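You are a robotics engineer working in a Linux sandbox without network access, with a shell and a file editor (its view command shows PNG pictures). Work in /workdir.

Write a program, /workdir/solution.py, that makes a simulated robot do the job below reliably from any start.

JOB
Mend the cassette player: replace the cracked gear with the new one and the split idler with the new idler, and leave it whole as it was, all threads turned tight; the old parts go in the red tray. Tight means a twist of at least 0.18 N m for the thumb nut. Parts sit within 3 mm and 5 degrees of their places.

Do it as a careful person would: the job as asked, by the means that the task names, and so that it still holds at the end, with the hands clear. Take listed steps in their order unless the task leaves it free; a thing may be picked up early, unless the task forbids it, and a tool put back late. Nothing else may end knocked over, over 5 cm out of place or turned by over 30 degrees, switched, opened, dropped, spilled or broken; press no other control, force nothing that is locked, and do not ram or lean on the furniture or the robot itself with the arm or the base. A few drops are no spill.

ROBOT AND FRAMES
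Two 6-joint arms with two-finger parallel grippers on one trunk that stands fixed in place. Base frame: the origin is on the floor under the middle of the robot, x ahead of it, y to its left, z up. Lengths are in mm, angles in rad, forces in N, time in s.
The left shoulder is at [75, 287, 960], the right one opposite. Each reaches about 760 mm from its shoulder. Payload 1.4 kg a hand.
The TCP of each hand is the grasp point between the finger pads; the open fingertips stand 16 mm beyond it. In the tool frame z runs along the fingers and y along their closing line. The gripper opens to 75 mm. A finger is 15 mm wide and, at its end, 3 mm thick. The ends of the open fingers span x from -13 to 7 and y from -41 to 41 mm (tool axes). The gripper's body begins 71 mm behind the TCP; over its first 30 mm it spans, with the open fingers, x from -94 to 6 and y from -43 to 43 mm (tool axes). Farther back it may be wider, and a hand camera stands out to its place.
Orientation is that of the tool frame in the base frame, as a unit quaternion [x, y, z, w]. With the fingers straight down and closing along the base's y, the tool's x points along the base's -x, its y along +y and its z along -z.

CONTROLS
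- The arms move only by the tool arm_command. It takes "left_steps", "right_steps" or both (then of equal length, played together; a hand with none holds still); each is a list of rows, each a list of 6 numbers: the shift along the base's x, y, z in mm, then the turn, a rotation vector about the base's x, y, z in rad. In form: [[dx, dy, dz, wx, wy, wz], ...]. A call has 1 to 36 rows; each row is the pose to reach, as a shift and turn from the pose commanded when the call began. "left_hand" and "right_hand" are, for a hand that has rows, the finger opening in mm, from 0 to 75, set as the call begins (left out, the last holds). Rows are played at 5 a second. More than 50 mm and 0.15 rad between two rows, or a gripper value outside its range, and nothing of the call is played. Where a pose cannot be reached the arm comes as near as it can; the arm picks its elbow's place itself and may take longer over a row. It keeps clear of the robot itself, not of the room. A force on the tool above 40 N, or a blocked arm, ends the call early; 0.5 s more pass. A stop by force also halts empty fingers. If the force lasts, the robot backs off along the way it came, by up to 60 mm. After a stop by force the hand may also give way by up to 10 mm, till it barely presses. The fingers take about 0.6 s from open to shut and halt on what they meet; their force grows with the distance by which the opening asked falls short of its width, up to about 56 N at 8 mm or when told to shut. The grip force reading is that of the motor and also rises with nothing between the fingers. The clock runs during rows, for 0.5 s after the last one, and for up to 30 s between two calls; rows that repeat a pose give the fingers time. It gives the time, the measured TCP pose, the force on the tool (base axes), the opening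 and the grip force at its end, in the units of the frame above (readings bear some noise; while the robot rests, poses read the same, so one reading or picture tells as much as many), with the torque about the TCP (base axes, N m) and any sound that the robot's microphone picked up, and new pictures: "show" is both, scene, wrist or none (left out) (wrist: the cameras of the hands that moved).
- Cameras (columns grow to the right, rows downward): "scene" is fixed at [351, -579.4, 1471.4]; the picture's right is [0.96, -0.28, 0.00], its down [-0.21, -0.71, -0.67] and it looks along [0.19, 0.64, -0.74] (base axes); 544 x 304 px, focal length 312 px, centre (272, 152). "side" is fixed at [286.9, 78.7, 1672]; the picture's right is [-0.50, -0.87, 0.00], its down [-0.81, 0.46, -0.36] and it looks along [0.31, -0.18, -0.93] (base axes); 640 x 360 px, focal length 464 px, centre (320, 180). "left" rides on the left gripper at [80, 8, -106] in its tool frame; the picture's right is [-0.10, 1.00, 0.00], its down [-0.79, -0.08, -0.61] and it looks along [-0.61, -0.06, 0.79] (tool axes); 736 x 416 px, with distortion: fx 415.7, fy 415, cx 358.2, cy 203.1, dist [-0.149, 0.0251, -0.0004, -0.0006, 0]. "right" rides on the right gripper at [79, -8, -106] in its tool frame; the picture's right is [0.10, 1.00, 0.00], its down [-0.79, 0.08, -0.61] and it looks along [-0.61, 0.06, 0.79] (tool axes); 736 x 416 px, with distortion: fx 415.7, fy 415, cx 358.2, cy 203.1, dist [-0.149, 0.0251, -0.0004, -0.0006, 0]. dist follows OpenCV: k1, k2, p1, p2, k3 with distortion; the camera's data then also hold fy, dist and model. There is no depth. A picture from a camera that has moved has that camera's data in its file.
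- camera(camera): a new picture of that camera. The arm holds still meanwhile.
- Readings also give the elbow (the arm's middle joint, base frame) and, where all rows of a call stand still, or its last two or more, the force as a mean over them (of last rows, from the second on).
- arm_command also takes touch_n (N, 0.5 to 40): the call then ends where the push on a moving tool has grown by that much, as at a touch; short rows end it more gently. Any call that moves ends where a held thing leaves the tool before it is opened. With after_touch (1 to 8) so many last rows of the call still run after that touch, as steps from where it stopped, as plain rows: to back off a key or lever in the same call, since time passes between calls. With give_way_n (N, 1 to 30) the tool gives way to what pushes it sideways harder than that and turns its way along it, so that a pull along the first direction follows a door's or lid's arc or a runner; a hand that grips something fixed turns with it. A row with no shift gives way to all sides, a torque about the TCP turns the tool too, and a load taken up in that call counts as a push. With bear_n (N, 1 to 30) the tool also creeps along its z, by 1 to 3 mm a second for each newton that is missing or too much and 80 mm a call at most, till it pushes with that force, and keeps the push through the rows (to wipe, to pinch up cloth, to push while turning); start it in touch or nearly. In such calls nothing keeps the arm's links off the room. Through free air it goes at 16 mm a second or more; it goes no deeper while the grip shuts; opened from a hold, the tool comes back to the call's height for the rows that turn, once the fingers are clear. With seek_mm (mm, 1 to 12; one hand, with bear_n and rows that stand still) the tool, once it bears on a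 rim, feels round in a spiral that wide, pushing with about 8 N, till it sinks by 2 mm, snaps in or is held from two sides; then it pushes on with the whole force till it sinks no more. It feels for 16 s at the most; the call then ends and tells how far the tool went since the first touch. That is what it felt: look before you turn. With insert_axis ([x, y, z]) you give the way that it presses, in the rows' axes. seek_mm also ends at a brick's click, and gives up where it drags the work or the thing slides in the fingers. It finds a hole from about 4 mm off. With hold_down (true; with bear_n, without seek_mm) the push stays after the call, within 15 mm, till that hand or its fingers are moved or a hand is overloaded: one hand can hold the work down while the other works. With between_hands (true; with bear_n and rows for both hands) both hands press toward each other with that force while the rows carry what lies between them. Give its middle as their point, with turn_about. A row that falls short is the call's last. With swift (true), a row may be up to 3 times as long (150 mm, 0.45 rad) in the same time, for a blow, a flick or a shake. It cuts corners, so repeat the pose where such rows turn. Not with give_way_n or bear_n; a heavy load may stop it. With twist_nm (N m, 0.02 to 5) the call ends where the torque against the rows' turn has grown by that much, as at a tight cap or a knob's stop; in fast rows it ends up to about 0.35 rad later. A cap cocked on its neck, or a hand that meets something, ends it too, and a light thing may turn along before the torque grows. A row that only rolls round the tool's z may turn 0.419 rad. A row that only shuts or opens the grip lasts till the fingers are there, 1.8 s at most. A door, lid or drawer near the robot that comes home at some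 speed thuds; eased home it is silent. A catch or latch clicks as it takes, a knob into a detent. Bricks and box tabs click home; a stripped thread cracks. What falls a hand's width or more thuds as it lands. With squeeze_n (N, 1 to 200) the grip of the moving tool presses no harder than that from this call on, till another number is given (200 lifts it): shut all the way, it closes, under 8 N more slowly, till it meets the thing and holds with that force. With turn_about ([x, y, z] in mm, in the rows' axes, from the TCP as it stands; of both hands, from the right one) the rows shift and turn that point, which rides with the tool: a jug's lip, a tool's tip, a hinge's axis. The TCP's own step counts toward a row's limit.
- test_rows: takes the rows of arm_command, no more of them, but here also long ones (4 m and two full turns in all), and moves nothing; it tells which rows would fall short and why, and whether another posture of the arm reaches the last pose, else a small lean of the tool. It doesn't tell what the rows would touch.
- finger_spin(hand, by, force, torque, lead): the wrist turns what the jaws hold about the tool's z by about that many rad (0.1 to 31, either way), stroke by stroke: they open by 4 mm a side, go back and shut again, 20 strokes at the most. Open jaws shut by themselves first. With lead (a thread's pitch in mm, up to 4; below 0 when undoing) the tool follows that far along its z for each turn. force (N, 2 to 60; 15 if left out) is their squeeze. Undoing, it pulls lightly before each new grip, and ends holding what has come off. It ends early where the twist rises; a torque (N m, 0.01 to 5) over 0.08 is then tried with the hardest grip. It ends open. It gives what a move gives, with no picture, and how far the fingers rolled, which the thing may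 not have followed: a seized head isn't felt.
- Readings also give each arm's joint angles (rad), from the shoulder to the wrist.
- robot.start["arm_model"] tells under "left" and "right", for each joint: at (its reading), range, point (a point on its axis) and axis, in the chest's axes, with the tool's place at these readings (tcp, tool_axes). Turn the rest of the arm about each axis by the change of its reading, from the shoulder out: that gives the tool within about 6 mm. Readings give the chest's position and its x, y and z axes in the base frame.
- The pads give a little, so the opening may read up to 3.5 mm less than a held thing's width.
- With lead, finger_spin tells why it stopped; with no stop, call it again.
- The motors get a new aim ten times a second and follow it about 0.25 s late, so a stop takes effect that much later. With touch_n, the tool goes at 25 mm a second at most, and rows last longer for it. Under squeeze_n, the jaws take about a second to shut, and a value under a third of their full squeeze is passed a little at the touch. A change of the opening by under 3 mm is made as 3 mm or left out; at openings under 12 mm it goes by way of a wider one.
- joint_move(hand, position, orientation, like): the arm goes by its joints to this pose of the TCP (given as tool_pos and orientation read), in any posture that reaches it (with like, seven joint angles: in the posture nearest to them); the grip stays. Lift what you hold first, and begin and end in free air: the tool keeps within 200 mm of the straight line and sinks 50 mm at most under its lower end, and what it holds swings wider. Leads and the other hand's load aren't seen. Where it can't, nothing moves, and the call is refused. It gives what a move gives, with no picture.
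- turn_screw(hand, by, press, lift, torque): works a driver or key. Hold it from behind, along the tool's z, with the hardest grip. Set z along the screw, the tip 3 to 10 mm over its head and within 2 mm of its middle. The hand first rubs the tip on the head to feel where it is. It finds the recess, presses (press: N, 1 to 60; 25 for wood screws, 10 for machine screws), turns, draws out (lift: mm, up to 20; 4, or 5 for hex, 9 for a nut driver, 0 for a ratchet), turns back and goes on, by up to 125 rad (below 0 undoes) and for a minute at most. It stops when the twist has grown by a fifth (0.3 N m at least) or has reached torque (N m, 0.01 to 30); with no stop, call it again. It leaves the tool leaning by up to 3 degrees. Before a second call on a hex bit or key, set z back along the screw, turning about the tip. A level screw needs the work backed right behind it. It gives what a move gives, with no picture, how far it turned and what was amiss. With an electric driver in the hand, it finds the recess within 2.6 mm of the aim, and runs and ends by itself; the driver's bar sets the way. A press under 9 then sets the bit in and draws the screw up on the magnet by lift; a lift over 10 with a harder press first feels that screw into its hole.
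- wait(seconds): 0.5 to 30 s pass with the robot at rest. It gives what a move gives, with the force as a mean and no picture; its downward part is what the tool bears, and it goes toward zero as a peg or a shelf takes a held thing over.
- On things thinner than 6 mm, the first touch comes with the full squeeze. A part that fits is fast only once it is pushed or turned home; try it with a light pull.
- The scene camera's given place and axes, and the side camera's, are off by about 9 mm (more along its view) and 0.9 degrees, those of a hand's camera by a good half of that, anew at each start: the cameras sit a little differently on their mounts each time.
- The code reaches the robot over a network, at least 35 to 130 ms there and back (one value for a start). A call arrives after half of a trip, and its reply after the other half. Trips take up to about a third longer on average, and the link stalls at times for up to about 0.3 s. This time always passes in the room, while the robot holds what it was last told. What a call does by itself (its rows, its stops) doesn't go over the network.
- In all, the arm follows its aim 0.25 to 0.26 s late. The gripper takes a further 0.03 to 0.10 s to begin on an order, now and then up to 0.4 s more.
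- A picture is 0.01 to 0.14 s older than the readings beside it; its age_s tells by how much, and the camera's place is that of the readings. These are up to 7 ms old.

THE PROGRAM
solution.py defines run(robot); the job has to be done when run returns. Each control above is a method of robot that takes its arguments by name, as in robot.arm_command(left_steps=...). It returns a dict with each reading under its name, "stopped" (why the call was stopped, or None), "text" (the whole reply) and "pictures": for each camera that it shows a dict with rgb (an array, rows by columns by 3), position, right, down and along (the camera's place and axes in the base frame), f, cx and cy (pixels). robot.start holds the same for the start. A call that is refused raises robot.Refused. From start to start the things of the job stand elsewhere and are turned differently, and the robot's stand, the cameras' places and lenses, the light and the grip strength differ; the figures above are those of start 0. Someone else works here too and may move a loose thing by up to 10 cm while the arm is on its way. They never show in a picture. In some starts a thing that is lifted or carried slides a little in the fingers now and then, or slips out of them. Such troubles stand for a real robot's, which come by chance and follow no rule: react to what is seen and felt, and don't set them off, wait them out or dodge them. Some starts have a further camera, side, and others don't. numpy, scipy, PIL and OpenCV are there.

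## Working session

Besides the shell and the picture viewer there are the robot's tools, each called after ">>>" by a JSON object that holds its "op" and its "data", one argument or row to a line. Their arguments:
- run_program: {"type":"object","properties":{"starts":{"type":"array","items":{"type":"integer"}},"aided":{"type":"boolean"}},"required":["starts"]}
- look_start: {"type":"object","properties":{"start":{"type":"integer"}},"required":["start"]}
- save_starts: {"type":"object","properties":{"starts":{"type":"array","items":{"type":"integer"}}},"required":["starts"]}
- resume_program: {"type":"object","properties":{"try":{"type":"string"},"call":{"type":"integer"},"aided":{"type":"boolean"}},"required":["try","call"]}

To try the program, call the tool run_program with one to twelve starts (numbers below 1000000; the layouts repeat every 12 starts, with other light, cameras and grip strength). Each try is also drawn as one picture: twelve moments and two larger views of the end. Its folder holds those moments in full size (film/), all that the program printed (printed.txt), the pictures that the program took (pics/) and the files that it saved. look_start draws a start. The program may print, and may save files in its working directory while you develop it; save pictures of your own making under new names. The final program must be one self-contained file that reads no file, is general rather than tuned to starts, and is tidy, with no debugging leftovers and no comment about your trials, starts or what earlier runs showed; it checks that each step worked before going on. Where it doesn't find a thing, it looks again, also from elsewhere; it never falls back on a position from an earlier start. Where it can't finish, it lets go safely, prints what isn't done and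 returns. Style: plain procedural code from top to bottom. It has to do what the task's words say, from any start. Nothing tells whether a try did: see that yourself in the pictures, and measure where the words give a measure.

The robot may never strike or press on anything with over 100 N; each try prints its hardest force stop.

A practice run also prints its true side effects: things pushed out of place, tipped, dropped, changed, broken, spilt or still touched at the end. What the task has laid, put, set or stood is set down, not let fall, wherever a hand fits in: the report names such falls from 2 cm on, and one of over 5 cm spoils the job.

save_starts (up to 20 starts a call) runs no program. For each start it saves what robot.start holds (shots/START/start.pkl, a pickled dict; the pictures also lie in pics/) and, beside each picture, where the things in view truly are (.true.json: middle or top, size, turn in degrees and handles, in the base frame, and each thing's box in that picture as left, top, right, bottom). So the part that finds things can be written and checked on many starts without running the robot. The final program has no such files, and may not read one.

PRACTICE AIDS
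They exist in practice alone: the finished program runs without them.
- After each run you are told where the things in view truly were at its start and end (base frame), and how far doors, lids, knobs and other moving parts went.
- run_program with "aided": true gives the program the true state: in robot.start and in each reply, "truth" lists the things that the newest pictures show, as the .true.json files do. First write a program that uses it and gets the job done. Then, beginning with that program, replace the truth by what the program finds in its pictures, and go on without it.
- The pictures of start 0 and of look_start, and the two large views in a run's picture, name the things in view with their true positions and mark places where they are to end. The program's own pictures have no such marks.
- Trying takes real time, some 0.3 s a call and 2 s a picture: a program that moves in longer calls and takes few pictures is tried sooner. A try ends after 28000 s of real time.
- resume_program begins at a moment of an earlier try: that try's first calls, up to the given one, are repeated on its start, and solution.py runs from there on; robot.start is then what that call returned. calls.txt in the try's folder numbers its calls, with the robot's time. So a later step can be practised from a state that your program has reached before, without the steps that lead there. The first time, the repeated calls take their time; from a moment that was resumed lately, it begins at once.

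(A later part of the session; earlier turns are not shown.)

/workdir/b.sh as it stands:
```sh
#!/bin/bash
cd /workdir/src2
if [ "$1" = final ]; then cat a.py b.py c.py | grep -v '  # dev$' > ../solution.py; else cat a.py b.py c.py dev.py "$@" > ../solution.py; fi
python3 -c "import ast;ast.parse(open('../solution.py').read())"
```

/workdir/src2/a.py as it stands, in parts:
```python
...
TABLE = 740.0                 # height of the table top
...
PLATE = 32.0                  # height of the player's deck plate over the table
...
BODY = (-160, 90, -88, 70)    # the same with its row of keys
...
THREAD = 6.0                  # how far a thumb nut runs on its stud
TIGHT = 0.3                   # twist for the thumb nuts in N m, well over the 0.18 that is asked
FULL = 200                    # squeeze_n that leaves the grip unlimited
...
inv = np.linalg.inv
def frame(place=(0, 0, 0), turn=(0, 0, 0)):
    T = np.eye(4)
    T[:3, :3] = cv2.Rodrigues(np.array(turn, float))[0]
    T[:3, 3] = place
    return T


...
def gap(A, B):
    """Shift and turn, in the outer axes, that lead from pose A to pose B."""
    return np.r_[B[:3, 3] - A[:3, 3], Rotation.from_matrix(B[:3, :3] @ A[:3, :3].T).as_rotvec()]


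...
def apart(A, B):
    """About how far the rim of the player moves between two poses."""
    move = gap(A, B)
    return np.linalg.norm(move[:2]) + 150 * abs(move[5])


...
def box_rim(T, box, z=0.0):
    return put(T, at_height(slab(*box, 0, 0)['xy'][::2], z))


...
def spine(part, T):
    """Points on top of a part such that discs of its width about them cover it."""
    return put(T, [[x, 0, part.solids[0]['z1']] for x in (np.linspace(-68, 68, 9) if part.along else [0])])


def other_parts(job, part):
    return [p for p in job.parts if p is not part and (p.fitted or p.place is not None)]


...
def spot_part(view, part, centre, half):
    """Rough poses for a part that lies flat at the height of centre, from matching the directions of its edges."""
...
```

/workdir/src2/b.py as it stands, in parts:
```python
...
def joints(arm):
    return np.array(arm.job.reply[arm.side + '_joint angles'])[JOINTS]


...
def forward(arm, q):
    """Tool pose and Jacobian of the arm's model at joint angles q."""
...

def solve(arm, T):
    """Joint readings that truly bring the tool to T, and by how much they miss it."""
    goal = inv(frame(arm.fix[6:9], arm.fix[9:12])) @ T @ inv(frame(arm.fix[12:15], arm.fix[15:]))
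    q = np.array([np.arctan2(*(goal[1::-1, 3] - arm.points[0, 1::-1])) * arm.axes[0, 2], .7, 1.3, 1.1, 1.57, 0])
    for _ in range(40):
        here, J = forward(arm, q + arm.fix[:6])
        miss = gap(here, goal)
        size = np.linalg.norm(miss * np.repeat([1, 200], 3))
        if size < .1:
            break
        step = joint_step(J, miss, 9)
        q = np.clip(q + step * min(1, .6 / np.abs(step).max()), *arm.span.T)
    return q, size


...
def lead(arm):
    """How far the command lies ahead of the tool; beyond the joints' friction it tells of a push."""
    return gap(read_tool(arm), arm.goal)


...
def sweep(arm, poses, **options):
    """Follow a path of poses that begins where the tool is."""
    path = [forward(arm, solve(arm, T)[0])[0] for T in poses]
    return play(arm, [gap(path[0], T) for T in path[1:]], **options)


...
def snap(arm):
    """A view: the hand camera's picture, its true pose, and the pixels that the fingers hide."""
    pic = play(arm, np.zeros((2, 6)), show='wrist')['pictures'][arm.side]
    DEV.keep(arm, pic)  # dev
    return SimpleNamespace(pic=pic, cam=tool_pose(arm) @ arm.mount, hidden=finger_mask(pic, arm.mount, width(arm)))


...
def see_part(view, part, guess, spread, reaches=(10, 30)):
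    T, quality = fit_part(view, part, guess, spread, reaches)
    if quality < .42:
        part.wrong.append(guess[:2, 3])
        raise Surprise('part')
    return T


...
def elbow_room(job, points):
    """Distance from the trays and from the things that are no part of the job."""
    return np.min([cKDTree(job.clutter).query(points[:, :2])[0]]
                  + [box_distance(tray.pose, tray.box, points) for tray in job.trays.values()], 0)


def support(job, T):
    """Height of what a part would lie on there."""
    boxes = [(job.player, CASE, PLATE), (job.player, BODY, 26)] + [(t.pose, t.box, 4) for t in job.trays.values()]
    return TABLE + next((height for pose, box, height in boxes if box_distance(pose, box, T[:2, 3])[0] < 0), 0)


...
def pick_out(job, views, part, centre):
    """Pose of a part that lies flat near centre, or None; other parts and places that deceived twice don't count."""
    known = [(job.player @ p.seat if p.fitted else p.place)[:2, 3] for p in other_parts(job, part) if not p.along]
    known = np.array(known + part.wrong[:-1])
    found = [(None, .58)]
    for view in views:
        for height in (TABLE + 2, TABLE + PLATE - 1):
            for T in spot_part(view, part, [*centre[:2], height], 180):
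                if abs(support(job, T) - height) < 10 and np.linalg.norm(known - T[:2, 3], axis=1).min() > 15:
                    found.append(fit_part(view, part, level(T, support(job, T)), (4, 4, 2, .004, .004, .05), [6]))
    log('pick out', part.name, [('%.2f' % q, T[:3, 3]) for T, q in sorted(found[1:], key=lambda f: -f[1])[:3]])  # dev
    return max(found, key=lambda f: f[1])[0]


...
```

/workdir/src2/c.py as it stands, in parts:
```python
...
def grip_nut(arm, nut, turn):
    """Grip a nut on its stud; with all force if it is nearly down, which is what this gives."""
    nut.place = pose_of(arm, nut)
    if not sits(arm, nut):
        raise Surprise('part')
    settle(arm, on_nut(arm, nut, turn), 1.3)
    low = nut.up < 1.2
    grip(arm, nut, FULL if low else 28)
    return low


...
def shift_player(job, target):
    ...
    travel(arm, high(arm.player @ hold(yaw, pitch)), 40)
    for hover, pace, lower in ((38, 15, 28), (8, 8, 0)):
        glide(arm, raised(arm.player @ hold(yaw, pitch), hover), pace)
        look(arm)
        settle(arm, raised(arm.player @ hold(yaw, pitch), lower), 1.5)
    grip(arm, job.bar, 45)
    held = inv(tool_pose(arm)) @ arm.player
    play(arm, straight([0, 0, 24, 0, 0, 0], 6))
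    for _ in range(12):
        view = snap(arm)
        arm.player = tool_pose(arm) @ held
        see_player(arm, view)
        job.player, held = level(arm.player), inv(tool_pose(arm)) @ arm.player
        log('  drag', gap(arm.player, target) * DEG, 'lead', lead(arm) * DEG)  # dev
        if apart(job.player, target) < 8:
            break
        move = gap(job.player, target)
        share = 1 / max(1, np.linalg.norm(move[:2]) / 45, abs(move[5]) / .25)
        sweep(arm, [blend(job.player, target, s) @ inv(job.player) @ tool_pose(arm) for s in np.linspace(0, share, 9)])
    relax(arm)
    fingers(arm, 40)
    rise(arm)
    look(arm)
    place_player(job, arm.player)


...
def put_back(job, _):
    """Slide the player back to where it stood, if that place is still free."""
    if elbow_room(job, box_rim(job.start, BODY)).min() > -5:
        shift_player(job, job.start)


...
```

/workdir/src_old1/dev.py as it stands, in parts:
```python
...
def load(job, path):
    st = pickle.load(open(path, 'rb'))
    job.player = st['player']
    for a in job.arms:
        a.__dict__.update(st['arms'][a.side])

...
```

```bash
cd /workdir && ls runs/024_start10 | grep -v '^d[0-9]' | head -50; grep -n -E '=== step|SURPRISE|SAID|TROUBLE|pick out|undo rise|lay |floor|held' runs/024_start10/log.txt | cut -c1-230 | sed -n 1,90p
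```

```text
calls.txt
ck0.pkl
ck1.pkl
ck10.pkl
ck11.pkl
ck12.pkl
ck2.pkl
ck3.pkl
ck4.pkl
ck5.pkl
ck6.pkl
ck7.pkl
ck8.pkl
ck9.pkl
film
film.png
kept.pkl
log.txt
pics
printed.txt
solution.py
3:   0 #0 === step 0 prepare None call 0
49:  74 #41 pick out new gear [('0.86', array([450.2, 162.7, 743.9])), ('0.83', array([452.5, 164.7, 744. ])), ('0.82', array([449.7, 167. , 743.8]))]
53:  74 #44 pick out new idler [('0.83', array([551.2, 158.4, 741.4])), ('0.81', array([549.8, 160.4, 742.5])), ('0.80', array([548.6, 161.3, 744.1]))]
54:  74 #44 === step 1 park outer thumb nut call 46
60:  93 #47    undo rise 1.1 tip [66.2 -0.2 70.5] ax [1. 0.] yaw -166 q2 1.51 q5 -1.35 w 24.0 F [9.8, 1.4, -0.7] Mz -0.06 lead [ 0.   2.2  4.2  0.6 -0.3  0.4] TRUE 809.0 77.0
64: 109 #49    undo rise 1.2 tip [66.5 -1.3 70.1] ax [-0.2 -1.9] yaw -166 q2 1.48 q5 -1.35 w 23.8 F [0.6, 1.5, -0.2] Mz -0.08 lead [ 2.6 -0.7  8.5 -0.1 -1.4  0.4] TRUE 809.0 -112.0
68: 126 #51    undo rise 0.9 tip [65.  -1.8 70.6] ax [-0.5 -1.4] yaw -166 q2 1.49 q5 -1.35 w 24.2 F [-6.6, -0.5, -2.5] Mz -0.07 lead [ 2.2 -0.9  6.8 -0.4 -1.1  0.3] TRUE 810.0 59.0
72: 141 #53    undo rise 1.8 tip [62.8 -2.2 70.7] ax [-0.8 -2.4] yaw -166 q2 1.47 q5 -1.36 w 24.3 F [10.3, 3.9, -2.4] Mz -0.11 lead [ 2.2 -2.3  8.5 -0.5 -0.9  0.2] TRUE 810.0 -130.0
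76: 159 #55    undo rise 1.3 tip [63.4 -1.4 71.3] ax [-0.4 -0.9] yaw -166 q2 1.50 q5 -1.35 w 24.1 F [9.4, 2.6, 0.3] Mz -0.08 lead [ 2.  -0.8  5.6 -0.4 -0.7  0.2] TRUE 811.0 41.0
80: 175 #57    undo rise 1.3 tip [64.5 -1.5 72. ] ax [-0.5 -2. ] yaw -166 q2 1.47 q5 -1.36 w 24.4 F [0.8, 0.6, 0.4] Mz -0.12 lead [ 3.3 -1.5  9.1 -0.4 -1.3  0.5] TRUE 811.0 -147.0
84: 192 #59    undo rise 0.8 tip [64.6 -0.9 72.3] ax [-1.  -0.4] yaw -167 q2 1.51 q5 -1.35 w 24.1 F [4.3, 1.7, -0.8] Mz -0.09 lead [ 1.1 -1.9  6.2 -0.8 -0.7  0.6] TRUE 812.0 23.0
88: 208 #61    undo rise 1.3 tip [65.4 -1.  72. ] ax [-1.6 -1.5] yaw -166 q2 1.49 q5 -1.36 w 24.3 F [5.6, 2.0, -1.0] Mz -0.05 lead [ 3.  -1.2  8.9 -0.5 -1.1  0.4] TRUE 812.0 -166.0
92: 224 #63    undo rise 0.8 tip [64.  -2.4 72.8] ax [-1. -2.] yaw -166 q2 1.48 q5 -1.36 w 24.3 F [-6.7, -1.8, -1.2] Mz -0.11 lead [ 3.7 -2.5  9.  -0.5 -1.1  0.2] TRUE 813.0 4.0
96: 243 #65    undo rise 0.8 tip [63.8 -2.2 72.7] ax [-0.5 -0.3] yaw -166 q2 1.52 q5 -1.35 w 24.1 F [-4.3, -2.4, -1.3] Mz -0.12 lead [ 0.5 -3.   5.3 -0.8 -0.5  0.2] TRUE 813.0 176.0
100: 258 #67    undo rise 1.6 tip [65.2 -1.1 73.6] ax [-0.9 -1. ] yaw -166 q2 1.50 q5 -1.35 w 24.3 F [6.8, 2.4, 0.7] Mz -0.06 lead [ 2.9 -2.2  7.7 -0.5 -0.8  0.5] TRUE 814.0 -14.0
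104: 275 #69    undo rise 1.2 tip [63.1 -1.8 74.8] ax [-0.3 -1.4] yaw -166 q2 1.48 q5 -1.35 w 24.1 F [6.6, 1.7, -0.9] Mz -0.08 lead [ 2.5 -2.8  8.3 -0.4 -1.   0.2] TRUE 814.0 157.0
108: 292 #71    undo rise 10.0 tip [64.5 -0.8 85.2] ax [-0.1 -1.6] yaw -166 q2 1.45 q5 -1.36 w 24.2 F [1.4, 0.7, -1.2] Mz 0.0 lead [ 1.9 -1.   4.8 -0.1 -0.8  0. ] TRUE 824.0 -31.0
110: 306 #72 lay outer thumb nut True [-0.2  0.3 -0.8] [-0.  -0.4 -8.7] [ 375.8 -245.7  739.2]
111: 310 #72 === step 2 park inner thumb nut call 162
117: 325 #75    undo rise 0.6 tip [-61.8   0.7  68.2] ax [ 0.8 -0.4] yaw -151 q2 1.08 q5 -1.36 w 23.9 F [-6.8, -3.9, -0.9] Mz -0.09 lead [ 1.1  2.5  4.1  0.6 -0.9  1. ] TRUE 809.0 77.0
121: 342 #77    undo rise 1.3 tip [-66.1  -1.8  69.4] ax [-0.4 -0.5] yaw -151 q2 1.10 q5 -1.36 w 24.0 F [5.5, 4.7, 0.4] Mz -0.08 lead [ 1.3 -2.   3.9 -0.1 -0.7  0.3] TRUE 809.0 -110.0
125: 358 #79    undo rise 1.0 tip [-66.5  -2.7  70.1] ax [ 0.6 -1.5] yaw -151 q2 1.04 q5 -1.36 w 23.8 F [-6.7, -4.2, -0.7] Mz 0.0 lead [ 3.6 -1.3  8.6  0.4 -1.3  0.1] TRUE 810.0 60.0
129: 375 #81    undo rise 1.3 tip [-67.1  -2.5  69.3] ax [ 0.  -0.3] yaw -151 q2 1.09 q5 -1.36 w 23.9 F [6.3, 4.8, -1.4] Mz -0.07 lead [ 1.8 -2.   5.  -0.1 -0.8  0.7] TRUE 810.0 -128.0
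133: 392 #83    undo rise 0.5 tip [-65.6  -2.2  68.3] ax [-0.2 -0.3] yaw -151 q2 1.10 q5 -1.36 w 23.9 F [-5.9, -2.8, -2.3] Mz -0.1 lead [ 1.7 -0.2  5.3 -0.2 -0.6  0.4] TRUE 811.0 43.0
137: 407 #85    undo rise 1.8 tip [-66.8  -2.3  68.5] ax [ 0.2 -1.1] yaw -151 q2 1.06 q5 -1.36 w 23.9 F [13.8, 8.7, -0.9] Mz -0.11 lead [ 3.7 -1.9  8.7  0.3 -0.8  0.4] TRUE 811.0 -145.0
141: 424 #87    undo rise 1.2 tip [-66.   -1.6  70.5] ax [-0.2 -1.3] yaw -151 q2 1.05 q5 -1.37 w 24.4 F [9.2, 6.6, -1.4] Mz -0.07 lead [ 2.6 -3.6  9.4 -0.5 -1.2  0.2] TRUE 812.0 27.0
145: 441 #89    undo rise 0.9 tip [-67.   -3.4  71.2] ax [ 0.3 -0.6] yaw -151 q2 1.07 q5 -1.36 w 24.1 F [-1.4, 0.4, -1.6] Mz -0.12 lead [ 2.  -1.3  6.1 -0.1 -1.1  0.2] TRUE 812.0 -164.0
149: 458 #91    undo rise 1.3 tip [-66.9  -2.5  72.3] ax [ 0.5 -1.6] yaw -151 q2 1.02 q5 -1.36 w 24.3 F [5.2, 2.6, -0.3] Mz -0.07 lead [ 3.1 -0.9  8.1  0.1 -1.3  0.5] TRUE 813.0 8.0
153: 475 #93    undo rise 1.1 tip [-66.2  -2.1  71.6] ax [-0.   0.1] yaw -151 q2 1.09 q5 -1.36 w 24.2 F [4.2, 1.4, -0.1] Mz -0.05 lead [ 1.9 -2.   4.3 -0.3 -0.7  0.5] TRUE 813.0 179.0
157: 492 #95    undo rise 1.1 tip [-64.9  -2.2  73.8] ax [ 0.6 -1.9] yaw -151 q2 1.02 q5 -1.37 w 24.1 F [-6.1, -5.1, -0.9] Mz -0.09 lead [ 4.  -0.4  8.7  0.  -1.7  0.2] TRUE 814.0 -10.0
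161: 509 #97    undo rise 1.5 tip [-66.5  -1.7  72.8] ax [-0.5 -0.2] yaw -150 q2 1.10 q5 -1.37 w 24.3 F [9.2, 6.4, 0.1] Mz -0.1 lead [ 1.7 -2.2  5.2 -0.5 -0.5  0. ] TRUE 814.0 162.0
165: 526 #99    undo rise 10.9 tip [-65.9  -1.3  82.9] ax [ 0.2 -0.7] yaw -151 q2 1.03 q5 -1.37 w 24.1 F [0.3, 0.2, -2.4] Mz 0.02 lead [ 2.3 -0.6  5.6  0.  -0.7  0.1] TRUE 825.0 -28.0
166: 529 #99 SAID stopped in row 2 (right hand): the held thing left the tool; the commanded pose is now the measured one
167: 529 #99 SURPRISE part tip [-65.4   0.7 117.6] ax [-0.1 -0.5] yaw -151 q2 0.93 q5 -1.37 w 5.3 F [4.5, 3.7, 0.4] Mz 0.0 lead [0. 0. 0. 0. 0. 0.] [('thumb nut', [509.0, -61.0, 781.0], -132.0, 180), ('thumb nut', [397.0, -262.0, 
175: 538 #105 pick out inner thumb nut [('0.44', array([377.9, -74. , 766.8])), ('0.43', array([506.5, -87.8, 772.2])), ('0.32', array([379.2, -53. , 764.6]))]
180: 541 #109 pick out inner thumb nut [('0.73', array([500.2, -50.9, 771.4])), ('0.47', array([507.7, -84.1, 771.2])), ('0.27', array([386.1, -76.1, 766. ]))]
186: 559 #112    held [ 3.3 -0.  25.1] tip [-75.   38.2  40.1] ax [6.5 9.6] yaw 53 q2 0.91 q5 1.22 w 24.3 F [0.6, 0.3, 2.4] Mz 0.01 lead [-3.5 -4.2 -9.9 -1.1  1.1 -0.2]
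188: 574 #113 lay inner thumb nut True [-0.1  0.6 -3.5] [ 0.7  0.1 -5.6] [ 369.9 -305.4  736.5]
189: 578 #113 === step 3 park bridge bar call 310
198: 591 #119    held [-13.6  -0.2  15.4] tip [13.3 -0.1 52.4] ax [0.1 0. ] yaw -180 q2 1.33 q5 -1.01 w 21.6 F [1.0, -0.3, -0.3] Mz 0.02 lead [ 1.7  0.1  1.4  0.2 -0.1 -0.1]
200: 607 #120 lay bridge bar True [ 1.  -0.3 -0. ] [ 0.3  1.  -8.5] [ 419.  -432.3  740. ]
201: 611 #120 === step 4 park reel wheel call 336
210: 625 #126    held [-0.5  0.3 26.4] tip [-0.2 -0.2 43.4] ax [0.2 0. ] yaw 65 q2 1.24 q5 0.87 w 48.7 F [-1.4, -0.5, 0.7] Mz -0.02 lead [-0.3  0.  -2.1 -0.2 -0.1  0.1]
212: 639 #127 lay reel wheel True [ 0.4 -0.2 -0.1] [ 0.5 -0.3 -6.4] [ 352.4 -354.2  739.9]
213: 643 #127 === step 5 scrap cracked gear call 361
222: 657 #133    held [-0.3  0.1 16. ] tip [-23.6 -22.   33.1] ax [ 0.3 -0. ] yaw 173 q2 1.31 q5 -0.79 w 40.7 F [-1.9, -1.7, 0.0] Mz 0.02 lead [ 0.9  0.3 -1.   0.3  0.   0.1]
225: 672 #134 lay cracked gear True [ 1.2 -0.3 -0.5] [-0.3  0.  -7.3] [ 485.2 -318.3  743.5]
226: 676 #134 === step 6 mount new gear call 384
231: 693 #136    floor True -0.5 2.0 [ 0.5 -1.7 -6.7]
233: 696 #137    held [-0.3 -0.  16.3] tip [-282.1  -36.9    2.3] ax [6.2 9.1] yaw 56 q2 1.66 q5 -0.33 w 40.8 F [0.7, -1.2, 2.7] Mz 0.05 lead [-1.7 -0.6 -3.5 -0.   0.   0.1]
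235: 713 #138 lay new gear True [-1.4  0.2 -1. ] [ 1.4 -1.9 -8.5] [368.6  78.2 739. ]
239: 741 #140    floor True -0.2 0.4 [  0.2  -0.8 -11. ]
241: 745 #141    held [-0.5 -0.1 15.5] tip [-183.1 -105.4   -0. ] ax [-5.6  0.1] yaw 178 q2 1.07 q5 -0.54 w 40.5 F [1.6, 1.8, 0.2] Mz 0.01 lead [-0.1  0.  -3.2  0.1 -0.1  0.2]
246: 757 #145    hover 0 [ 0.2 -0.2  2. ] [0. 0.] [-1.   0.5 -2.6] held [-0.6 -0.1 15.5]
252: 767 #147 === step 7 scrap split idler call 457
261: 783 #153    held [ 0.8  0.1 16.1] tip [20.9 21.2 33.3] ax [ 5.6 10. ] yaw 62 q2 1.43 q5 0.91 w 33.9 F [0.1, -0.4, -0.1] Mz 0.01 lead [ 1.3 -0.1  1.2 -0.3 -0.  -0.1]
264: 796 #154 lay split idler True [-1.6 -0.   0.6] [ 2.5  1.3 -7.7] [ 530.4 -348.   744.6]
265: 800 #154 === step 8 mount new idler call 481
270: 818 #156    floor True 1.1 1.7 [-3.4 -0.8 -7.7]
272: 821 #157    held [ 3.9  0.2 15.4] tip [-293.5   69.     1.9] ax [ 2.6 11.6] yaw 78 q2 0.93 q5 -0.04 w 33.7 F [-2.5, 0.6, 0.5] Mz 0.03 lead [-1.2 -0.7 -3.3 -0.1  0.   0.1]
274: 834 #158 lay new idler True [-1.5  0.   2.2] [ 1.7 -2.5 -5.7] [368.5  78.  742.2]
277: 849 #159 SURPRISE part tip [-185.8 -110.8   45. ] ax [-5.4  0.1] yaw 178 q2 1.05 q5 -0.53 w 48.5 F [0.7, -0.3, 0.2] Mz -0.02 lead [ 0.9  1.5 -3.7  0.1  0.5  0.1] [('idler', [348.0, -22.0, 744.0], 156.0, 0), ('split idler', [5
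279: 858 #160 pick out new idler [('0.76', array([336. ,  -1.3, 739.6]))]
283: 876 #162    floor True 0.4 -0.2 [ 0.  -1.1 -7.1]
285: 879 #163    held [ 1.7 -0.  15. ] tip [-100.  -127.    -0.9] ax [0.3 0. ] yaw 96 q2 1.54 q5 0.70 w 33.9 F [1.9, 2.2, 1.1] Mz 0.04 lead [ 0.2  0.7 -3.2 -0.   0.1 -0.1]
290: 895 #167    hover 0 [0.1 0.4 4.1] [0. 0.] [ 1.6  1.5 -0.9] held [ 1.7  0.  15. ]
296: 905 #171    hover 1 [-0.2  0.1  2.2] [-0.  0.] [1.2 0.  1.1] held [ 2.   0.1 14.4]
302: 918 #175    hover 2 [-0.3  0.8  5. ] [ 0.1 -0.8] [-0.7  1.2 -2.6] held [ 3.5 -0.1 12.7]
308: 925 #179    hover 3 [0.2 1.1 3.5] [0.6 0.8] [ 0.6  2.  -1.4] held [ 2.2  0.  14.3]
314: 938 #183    hover 4 [-0.9 -1.   2.2] [-1.1 -0.2] [ 1.2  1.  -1.8] held [ 1.8  0.1 14.9]
320: 944 #187    hover 5 [ 0.7 -0.7  1.4] [ 1.  -0.7] [1.4 1.  3.5] held [ 2.3  0.1 14. ]
326: 957 #189 === step 9 mount reel wheel call 615
330: 973 #191    floor True 0.8 0.5 [ 1.4  0.5 -8. ]
332: 979 #192    held [ 1.   0.2 28.2] tip [246.4 -71.6  13.3] ax [ 0.  -0.3] yaw 38 q2 1.93 q5 0.71 w 48.7 F [-0.1, 0.0, -1.0] Mz 0.04 lead [-0.1  1.4 -0.4 -0.5 -0.2 -0.1]
337: 995 #196    hover 0 [-0.   0.1  2.8] [0. 0.] [1.  1.9 1.9] held [ 1.   0.1 28.2]
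343:1002 #200    hover 1 [ 0.2 -0.2  2.7] [-0.  0.] [-0.1  1.5 -1. ] held [ 0.4  0.1 28.9]
349:1017 #202 === step 10 mount bridge bar call 672
353:1032 #204    floor True 0.3 0.6 [-1.   2.2 -9.8]
355:1035 #205    held [-12.3   0.1  15.5] tip [314.2  -8.5   0.4] ax [0.4 0.5] yaw 75 q2 1.44 q5 0.00 w 21.6 F [-2.2, 1.3, 0.9] Mz 0.05 lead [ 0.4  2.4 -3.6  0.   0.1 -0.1]
360:1053 #209    hover 0 [ 0.3 -0.5  1.1  0.3 -0.3  1.6] [0. 0.] [1.2 1.7 0.5] held [-12.7  -0.2  15.6]
366:1065 #211 === step 11 mount outer thumb nut call 715
370:1080 #213    floor True -0.2 -0.2 [-0.4  2.3 -7.8]
372:1087 #214    held [ 0.2  0.1 24.1] tip [135.2 -60.7   8.7] ax [ 0.2 -0.1] yaw 100 q2 1.83 q5 0.04 w 24.2 F [0.5, 0.5, 0.5] Mz -0.02 lead [ 0.8  2.3  0.8 -0.1 -0.2 -0.1]
377:1099 #218    hover 0 [ 0.4 -0.1  2.1] [0. 0.] [1.3 2.9 3.8] held [ 0.3  0.  24.1]
432:1348 #245 SAID stopped in row 10 (right hand): the torque grew by the amount asked; the commanded pose is now the measured one
437:1355 #247 SAID stopped in row 3 (right hand): the torque grew by the amount asked; the commanded pose is now the measured one
439:1358 #247 === step 12 mount inner thumb nut call 877
443:1372 #249    floor True 6.8 0.2 [ 1.9  0.7 -6.6]
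445:1379 #250 SURPRISE part tip [195.6 -58.5   6.9] ax [-0.2 -0.3] yaw 89 q2 1.83 q5 0.04 w 24.1 F [-0.9, 0.4, -0.2] Mz 0.0 lead [ 1.6 -0.2  2.4 -0.2 -0.2 -0.9] [('thumb nut', [394.0, -322.0, 747.0], -61.0, 180), ('thumb nut', [46
448:1385 #252 pick out inner thumb nut [('0.62', array([ 367.5, -305.8,  739.1])), ('0.61', array([ 467. , -171.7,  774.4]))]
```

```bash
cd /workdir && grep -n -E 'shift|drag|REFUSED|SURPRISE|BIG' runs/024_start3/log.txt | cut -c1-200; cat runs/024_start10/printed.txt | head; python3 - <<'E'
import pickle
s=pickle.load(open('shots/0/start.pkl','rb'))
print(s['arm_model']['right'])
E
```

```text
51:  75 #40 shift right 0 0.0 0.4198459914534671 [-50. -10.   0.   0.   0.  -0.]
55:  95 #43   drag [-47.3  -8.5  -0.9   0.3  -0.2  -0. ] lead [ 1.3  2.3 21.1  0.8 -0.3 -0. ]
57:  98 #44   drag [-17.4   0.4  -1.2   0.1   0.2   2. ] lead [-13.7   3.3  20.7   0.6   1.6   2. ]
59: 102 #45   drag [-5.3  1.2 -1.6 -0.1  0.7  0.3] lead [-18.4   4.6  20.3   1.    2.9   2.2]
485:1679 #262 shift right 0 0.0 0.4234716013650001 [41.8 11.3  0.   0.   0.   0.5]
489:1694 #265   drag [43.3 14.  -0.7  0.4 -0.2  0.4] lead [ 2.2  3.4 21.4  0.2 -0.1 -0.8]
491:1698 #266   drag [36.6 14.1 -6.8  1.8 -5.4 -0.2] lead [32.4 15.2 15.4  4.  -6.9 -1.5]
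492:1698 #266 REFUSED row 8 steps farther than a row can; nothing moved
493:1698 #266 SURPRISE way tip [-32.1  -0.2  50.8] ax [ 2.6 -2.6] yaw 0 q2 0.97 q5 1.79 w 21.2 F [-9.3, -4.2, -3.5] Mz -0.16 lead [32.4 15.2 15.4  4.  -6.9 -1.5] []
495:1707 #267 shift right 0 0.0 0.3839922559615352 [38.9 13.   0.   0.   0.  -0.7]
499:1724 #270   drag [39.9 15.6 -0.6  0.5 -0.3 -0.4] lead [ 2.   1.3 21.6  0.1 -0.2 -0.8]
501:1727 #271   drag [35.3 14.5 -6.5  1.7 -5.2 -0.6] lead [32.  13.9 15.8  3.5 -6.7 -1.7]
503:1730 #272   drag [-15.4  -6.1  -1.4   0.6  -1.2  -0.4] lead [36.4 16.6  6.7  4.4 -6.9 -2. ]
505:1733 #273   drag [-15.2  -6.1  -0.3   0.2   0.2  -0.6] lead [23.3 11.3  7.9  3.2 -4.8 -2.4]
507:1737 #274   drag [-14.1  -6.1  -0.3   0.3   0.2  -0.5] lead [ 9.8  5.5  8.2  1.6 -1.8 -2.5]
509:1740 #275   drag [-13.1  -6.2  -0.5   0.3   0.1  -0.6] lead [-2.6 -0.4  8.   0.2  1.  -2.8]
511:1743 #276   drag [-8.6 -3.6 -0.9  0.2  0.4  0.6] lead [-11.1  -3.8   7.8  -0.8   2.9  -2.2]
513:1746 #277   drag [-4.9 -1.8 -1.   0.2  0.4  1.8] lead [-16.9  -5.7   7.8  -1.3   3.7  -1.1]
515:1750 #278   drag [-4.6 -1.8 -1.8  0.   1.3  1.7] lead [-21.5  -7.5   7.   -1.8   4.6   0.5]
517:1753 #279   drag [-3.6 -1.3 -2.6 -0.1  1.9  1.5] lead [-25.2  -8.9   6.2  -2.1   5.    1.9]
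Stopped: the inner thumb nut was not found. Not done: screw the inner thumb nut on tight; check the cracked gear in the red tray; check the split idler in the red tray; slide the player back.
{'at': [0.4372, 0.09931, 0.0, 1.64637, 1.39138, 1.56416, 0.43982], 'range': [[-2.58309, 3.01942], [-1.53589, 2.05949], [0.0, 0.0], [0.03491, 3.05433], [-1.53589, 1.53589], [0.03491, 3.10669], [-2.05949, 2.05949]], 'point': [[60.0, -300.0, -40.9], [78.1, -291.5, 0.0], [78.1, -291.5, 0.0], [101.8, -280.4, 262.7], [329.8, -173.8, 279.2], [365.9, -157.0, 205.3], [330.2, -173.4, 169.9]], 'axis': [[0.0, 0.0, 1.0], [-0.4235, 0.9059, 0.0], [0.0, 0.0, 0.0], [-0.4235, 0.9059, 0.0], [-0.4235, 0.9059, 0.0], [-0.9059, -0.4235, -0.0045], [0.0013, 0.008, -1.0]], 'slides': [False, False, False, False, False, False, False], 'tcp': [286.4, -172.3, 38.8], 'tool_axes': [[-1.0, 0.0025, -0.0013], [0.0025, 1.0, 0.008], [0.0013, 0.008, -1.0]]}
```

```bash
cd /workdir && cat mont.py zoom.py; ls v | head -30; sed -n 166,188p runs/024_start10/log.txt | cut -c1-200
```

```text
import sys,cv2,numpy as np
def mont(ims,out,cols=2,scale=1.0,labels=None):
    H=max(i.shape[0] for i in ims);W=max(i.shape[1] for i in ims)
    o=[]
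    for k,i in enumerate(ims):
        c=np.zeros((H,W,3),np.uint8);c[:i.shape[0],:i.shape[1]]=i
        if scale!=1:c=cv2.resize(c,None,fx=scale,fy=scale,interpolation=cv2.INTER_CUBIC if scale>1 else cv2.INTER_AREA)
        if labels: cv2.putText(c,str(labels[k]),(4,14),0,0.5,(0,255,255),1)
        o.append(c)
    while len(o)%cols:o.append(np.zeros_like(o[0]))
    cv2.imwrite(out,np.vstack([np.hstack(o[i:i+cols]) for i in range(0,len(o),cols)]))
if __name__=='__main__':
    out,cols,scale=sys.argv[1],int(sys.argv[2]),float(sys.argv[3])
    fs=sys.argv[4:]
    mont([cv2.imread(f) for f in fs],out,cols,scale,[f.split('/')[-1] for f in fs])
import sys,cv2,numpy as np
def zoom(im,x0,y0,x1,y1,s,step=20,gamma=1.0):
    c=im[y0:y1,x0:x1]
    if gamma!=1:c=(255*(c/255.)**gamma).astype(np.uint8)
    c=cv2.resize(c,None,fx=s,fy=s,interpolation=cv2.INTER_CUBIC)
    if step:
      for x in range((x0//step+1)*step,x1,step):
        X=int((x-x0+.5)*s);cv2.line(c,(X,0),(X,6),(0,255,255),1);cv2.putText(c,str(x),(X-12,18),0,0.38,(0,255,255),1)
      for y in range((y0//step+1)*step,y1,step):
        Y=int((y-y0+.5)*s);cv2.line(c,(0,Y),(6,Y),(0,255,255),1);cv2.putText(c,str(y),(8,Y+4),0,0.38,(0,255,255),1)
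    return c
if __name__=='__main__':
    f,out=sys.argv[1:3];a=list(map(int,sys.argv[3:8]));g=float(sys.argv[8]) if len(sys.argv)>8 else 1
    cv2.imwrite(out,zoom(cv2.imread(f),*a,gamma=g))
a.png
b.png
c.png
f1.png
f2.png
f3.png
f4.png
f6.png
f7.png
f8.png
f9.png
r012.png
r015.png
scene_all.png
side_all.png
 529 #99 SAID stopped in row 2 (right hand): the held thing left the tool; the commanded pose is now the measured one
 529 #99 SURPRISE part tip [-65.4   0.7 117.6] ax [-0.1 -0.5] yaw -151 q2 0.93 q5 -1.37 w 5.3 F [4.5, 3.7, 0.4] Mz 0.0 lead [0. 0. 0. 0. 0. 0.] [('thumb nut', [509.0, -61.0, 781.0], -132.0, 180), ('th
 535 #100    look 0.81 [ 0.6  0.6 -0.4 -0.2 -0.6  0.1]
 535 #101    see inner thumb nut 0.12 0.17 0.12 0.19 [-0.   0.1 -1.8 -0.   0.  -0. ]
 535 #101    sits False 0.19 up -1.8
 538 #102    see inner thumb nut 0.28 0.43 [-1.2 -2.3  0.2  0.  -0.  -0. ]
 538 #103    see inner thumb nut 0.21 0.32 [-2.6  1.  -1.4  0.  -0.   0. ]
 538 #104    see inner thumb nut 0.10 0.44 [ 2.1  1.   0.8 -0.  -0.  -0. ]
 538 #105    see inner thumb nut 0.22 0.17 [ 2.2 -2.4 -0.   0.   0.   0. ]
 538 #105 pick out inner thumb nut [('0.44', array([377.9, -74. , 766.8])), ('0.43', array([506.5, -87.8, 772.2])), ('0.32', array([379.2, -53. , 764.6]))]
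 541 #106    see inner thumb nut 0.15 0.47 [-0.1 -0.1 -0.8 -0.  -0.   0. ]
 541 #107    see inner thumb nut 0.73 0.53 [ 1.4  0.1 -0.6 -0.   0.   0. ]
 541 #108    see inner thumb nut 0.22 0.19 [ 1.5  0.1 -0.1  0.   0.   0. ]
 541 #109    see inner thumb nut 0.08 0.27 [-1.7  3.4 -0.   0.   0.   0. ]
 541 #109 pick out inner thumb nut [('0.73', array([500.2, -50.9, 771.4])), ('0.47', array([507.7, -84.1, 771.2])), ('0.27', array([386.1, -76.1, 766. ]))]
 541 #109 spot inner thumb nut [ 370. -306.] yaw 0.0 room 36 cost 10 [327]
 541 #109 take inner thumb nut right pitch 0.2 cost 8.9 d 500 turn -1.2
 549 #110    see inner thumb nut 0.69 0.53 0.69 0.53 [ 1.6  0.6 -0.   0.   0.  -0. ]
 551 #111    see inner thumb nut 0.68 0.49 0.68 0.49 [-0.3 -0.6 -0.6  0.   0.   0. ]
 559 #112    see inner thumb nut 0.66 0.51 0.66 0.51 [ 1.   2.8 -0.   0.   0.   0. ]
 559 #112    held [ 3.3 -0.  25.1] tip [-75.   38.2  40.1] ax [6.5 9.6] yaw 53 q2 0.91 q5 1.22 w 24.3 F [0.6, 0.3, 2.4] Mz 0.01 lead [-3.5 -4.2 -9.9 -1.1  1.1 -0.2]
 566 #113    see inner thumb nut 0.45 0.70 0.46 0.70 [-0.1 -0.1 -0.   0.2  0.3 -0. ]
 574 #113 lay inner thumb nut True [-0.1  0.6 -3.5] [ 0.7  0.1 -5.6] [ 369.9 -305.4  736.5]
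```

```bash
cd /workdir && python3 mont.py v/a.png 2 1 runs/024_start10/d098.jpg runs/024_start10/d107.jpg runs/024_start10/d111.jpg runs/024_start10/d112.jpg runs/024_start10/d212.jpg runs/024_start10/d249.jpg && echo ok
```

```text
ok
```

View /workdir/v/a.png

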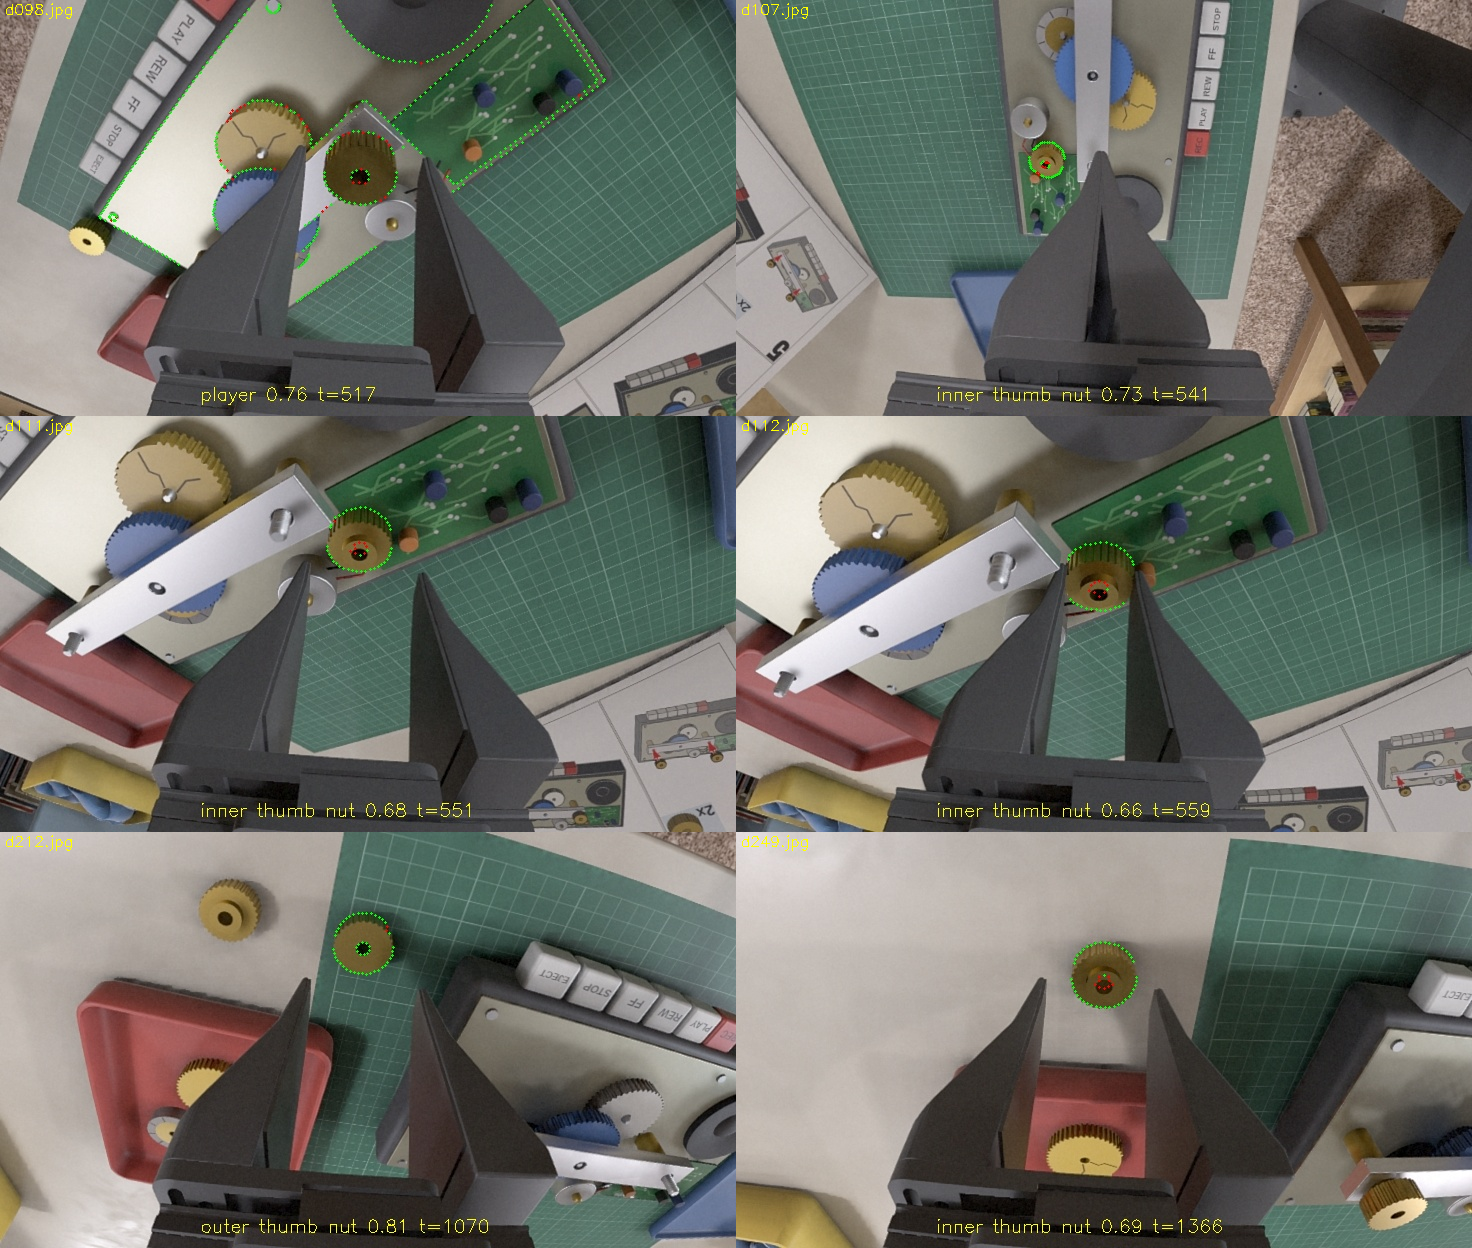

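```bash
cd /workdir && python3 - <<'E'
import re
def sub(f,a,b,n=1):
    s=open(f).read(); assert s.count(a)>=1,(f,a); assert n==0 or s.count(a)==n,(f,a,s.count(a)); open(f,'w').write(s.replace(a,b))
sub('src2/a.py',"TIGHT = 0.3 ","LOW = 1.9                     # a thumb nut that seems no farther up than this may be on its seat\nTIGHT = 0.3 ")
sub('src2/c.py',"nut.up < 1.2","nut.up < LOW",2)
sub('src2/b.py','''def solve(arm, T):
    """Joint readings that truly bring the tool to T, and by how much they miss it."""
    goal = inv(frame(arm.fix[6:9], arm.fix[9:12])) @ T @ inv(frame(arm.fix[12:15], arm.fix[15:]))
    q = np.array([np.arctan2(*(goal[1::-1, 3] - arm.points[0, 1::-1])) * arm.axes[0, 2], .7, 1.3, 1.1, 1.57, 0])
''','''def solve(arm, T, q=None):
    """Joint readings that truly bring the tool to T, searched for from q on, and by how much they miss it."""
    goal = inv(frame(arm.fix[6:9], arm.fix[9:12])) @ T @ inv(frame(arm.fix[12:15], arm.fix[15:]))
    if q is None:
        q = np.array([np.arctan2(*(goal[1::-1, 3] - arm.points[0, 1::-1])) * arm.axes[0, 2], .7, 1.3, 1.1, 1.57, 0])
''')
sub('src2/b.py','''    path = [forward(arm, solve(arm, T)[0])[0] for T in poses]
''','''    q, path = joints(arm), []
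    for T in poses:
        q = solve(arm, T, q)[0]
        path.append(forward(arm, q)[0])
''')
sub('src2/c.py','''    for _ in range(12):
        view = snap(arm)''','''    for step in range(14):
        view = snap(arm)''')
sub('src2/c.py','''        if apart(job.player, target) < 8:
            break
        move = gap(job.player, target)
        share = 1 / max(1, np.linalg.norm(move[:2]) / 45, abs(move[5]) / .25)''','''        if apart(job.player, target) < 8 + step:
            break
        move = gap(job.player, target)
        share = 1 / max(1, np.linalg.norm(move[:2]) / (45 - .8 * min(35, np.linalg.norm(lead(arm)[:2]))),
                        abs(move[5]) / .25)''')
sub('src2/c.py','''    if elbow_room(job, box_rim(job.start, BODY)).min() > -5:''','''    if apart(job.player, job.start) > 30 and elbow_room(job, box_rim(job.start, BODY)).min() > -5:''')
sub('src2/b.py','''    known = [(job.player @ p.seat if p.fitted else p.place)[:2, 3] for p in other_parts(job, part) if not p.along]
    known = np.array(known + part.wrong[:-1])
    found = [(None, .58)]
    for view in views:
        for height in (TABLE + 2, TABLE + PLATE - 1):
            for T in spot_part(view, part, [*centre[:2], height], 180):
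                if abs(support(job, T) - height) < 10 and np.linalg.norm(known - T[:2, 3], axis=1).min() > 15:
''','''    known = [spine(p, job.player @ p.seat if p.fitted else p.place)[0] for p in other_parts(job, part) if not p.along]
    found = [(None, .58)]
    for view in views:
        rays = np.array(known + part.wrong[:-2]) - view.cam[:3, 3]
        rays /= np.linalg.norm(rays, axis=1, keepdims=True)
        for height in (TABLE + 2, TABLE + PLATE - 1):
            for T in spot_part(view, part, [*centre[:2], height], 180):
                aside = np.linalg.norm(np.cross(rays, spine(part, T).mean(0) - view.cam[:3, 3]), axis=1)
                if abs(support(job, T) - height) < 10 and (part.along or aside.min() > 14):
''')
sub('src2/b.py',"part.wrong.append(guess[:2, 3])","part.wrong.append(spine(part, guess).mean(0))")
sub('src2/b.py',"places that deceived twice don't count","places that deceived thrice don't count")
E
./b.sh && echo built
```

```text
built
```

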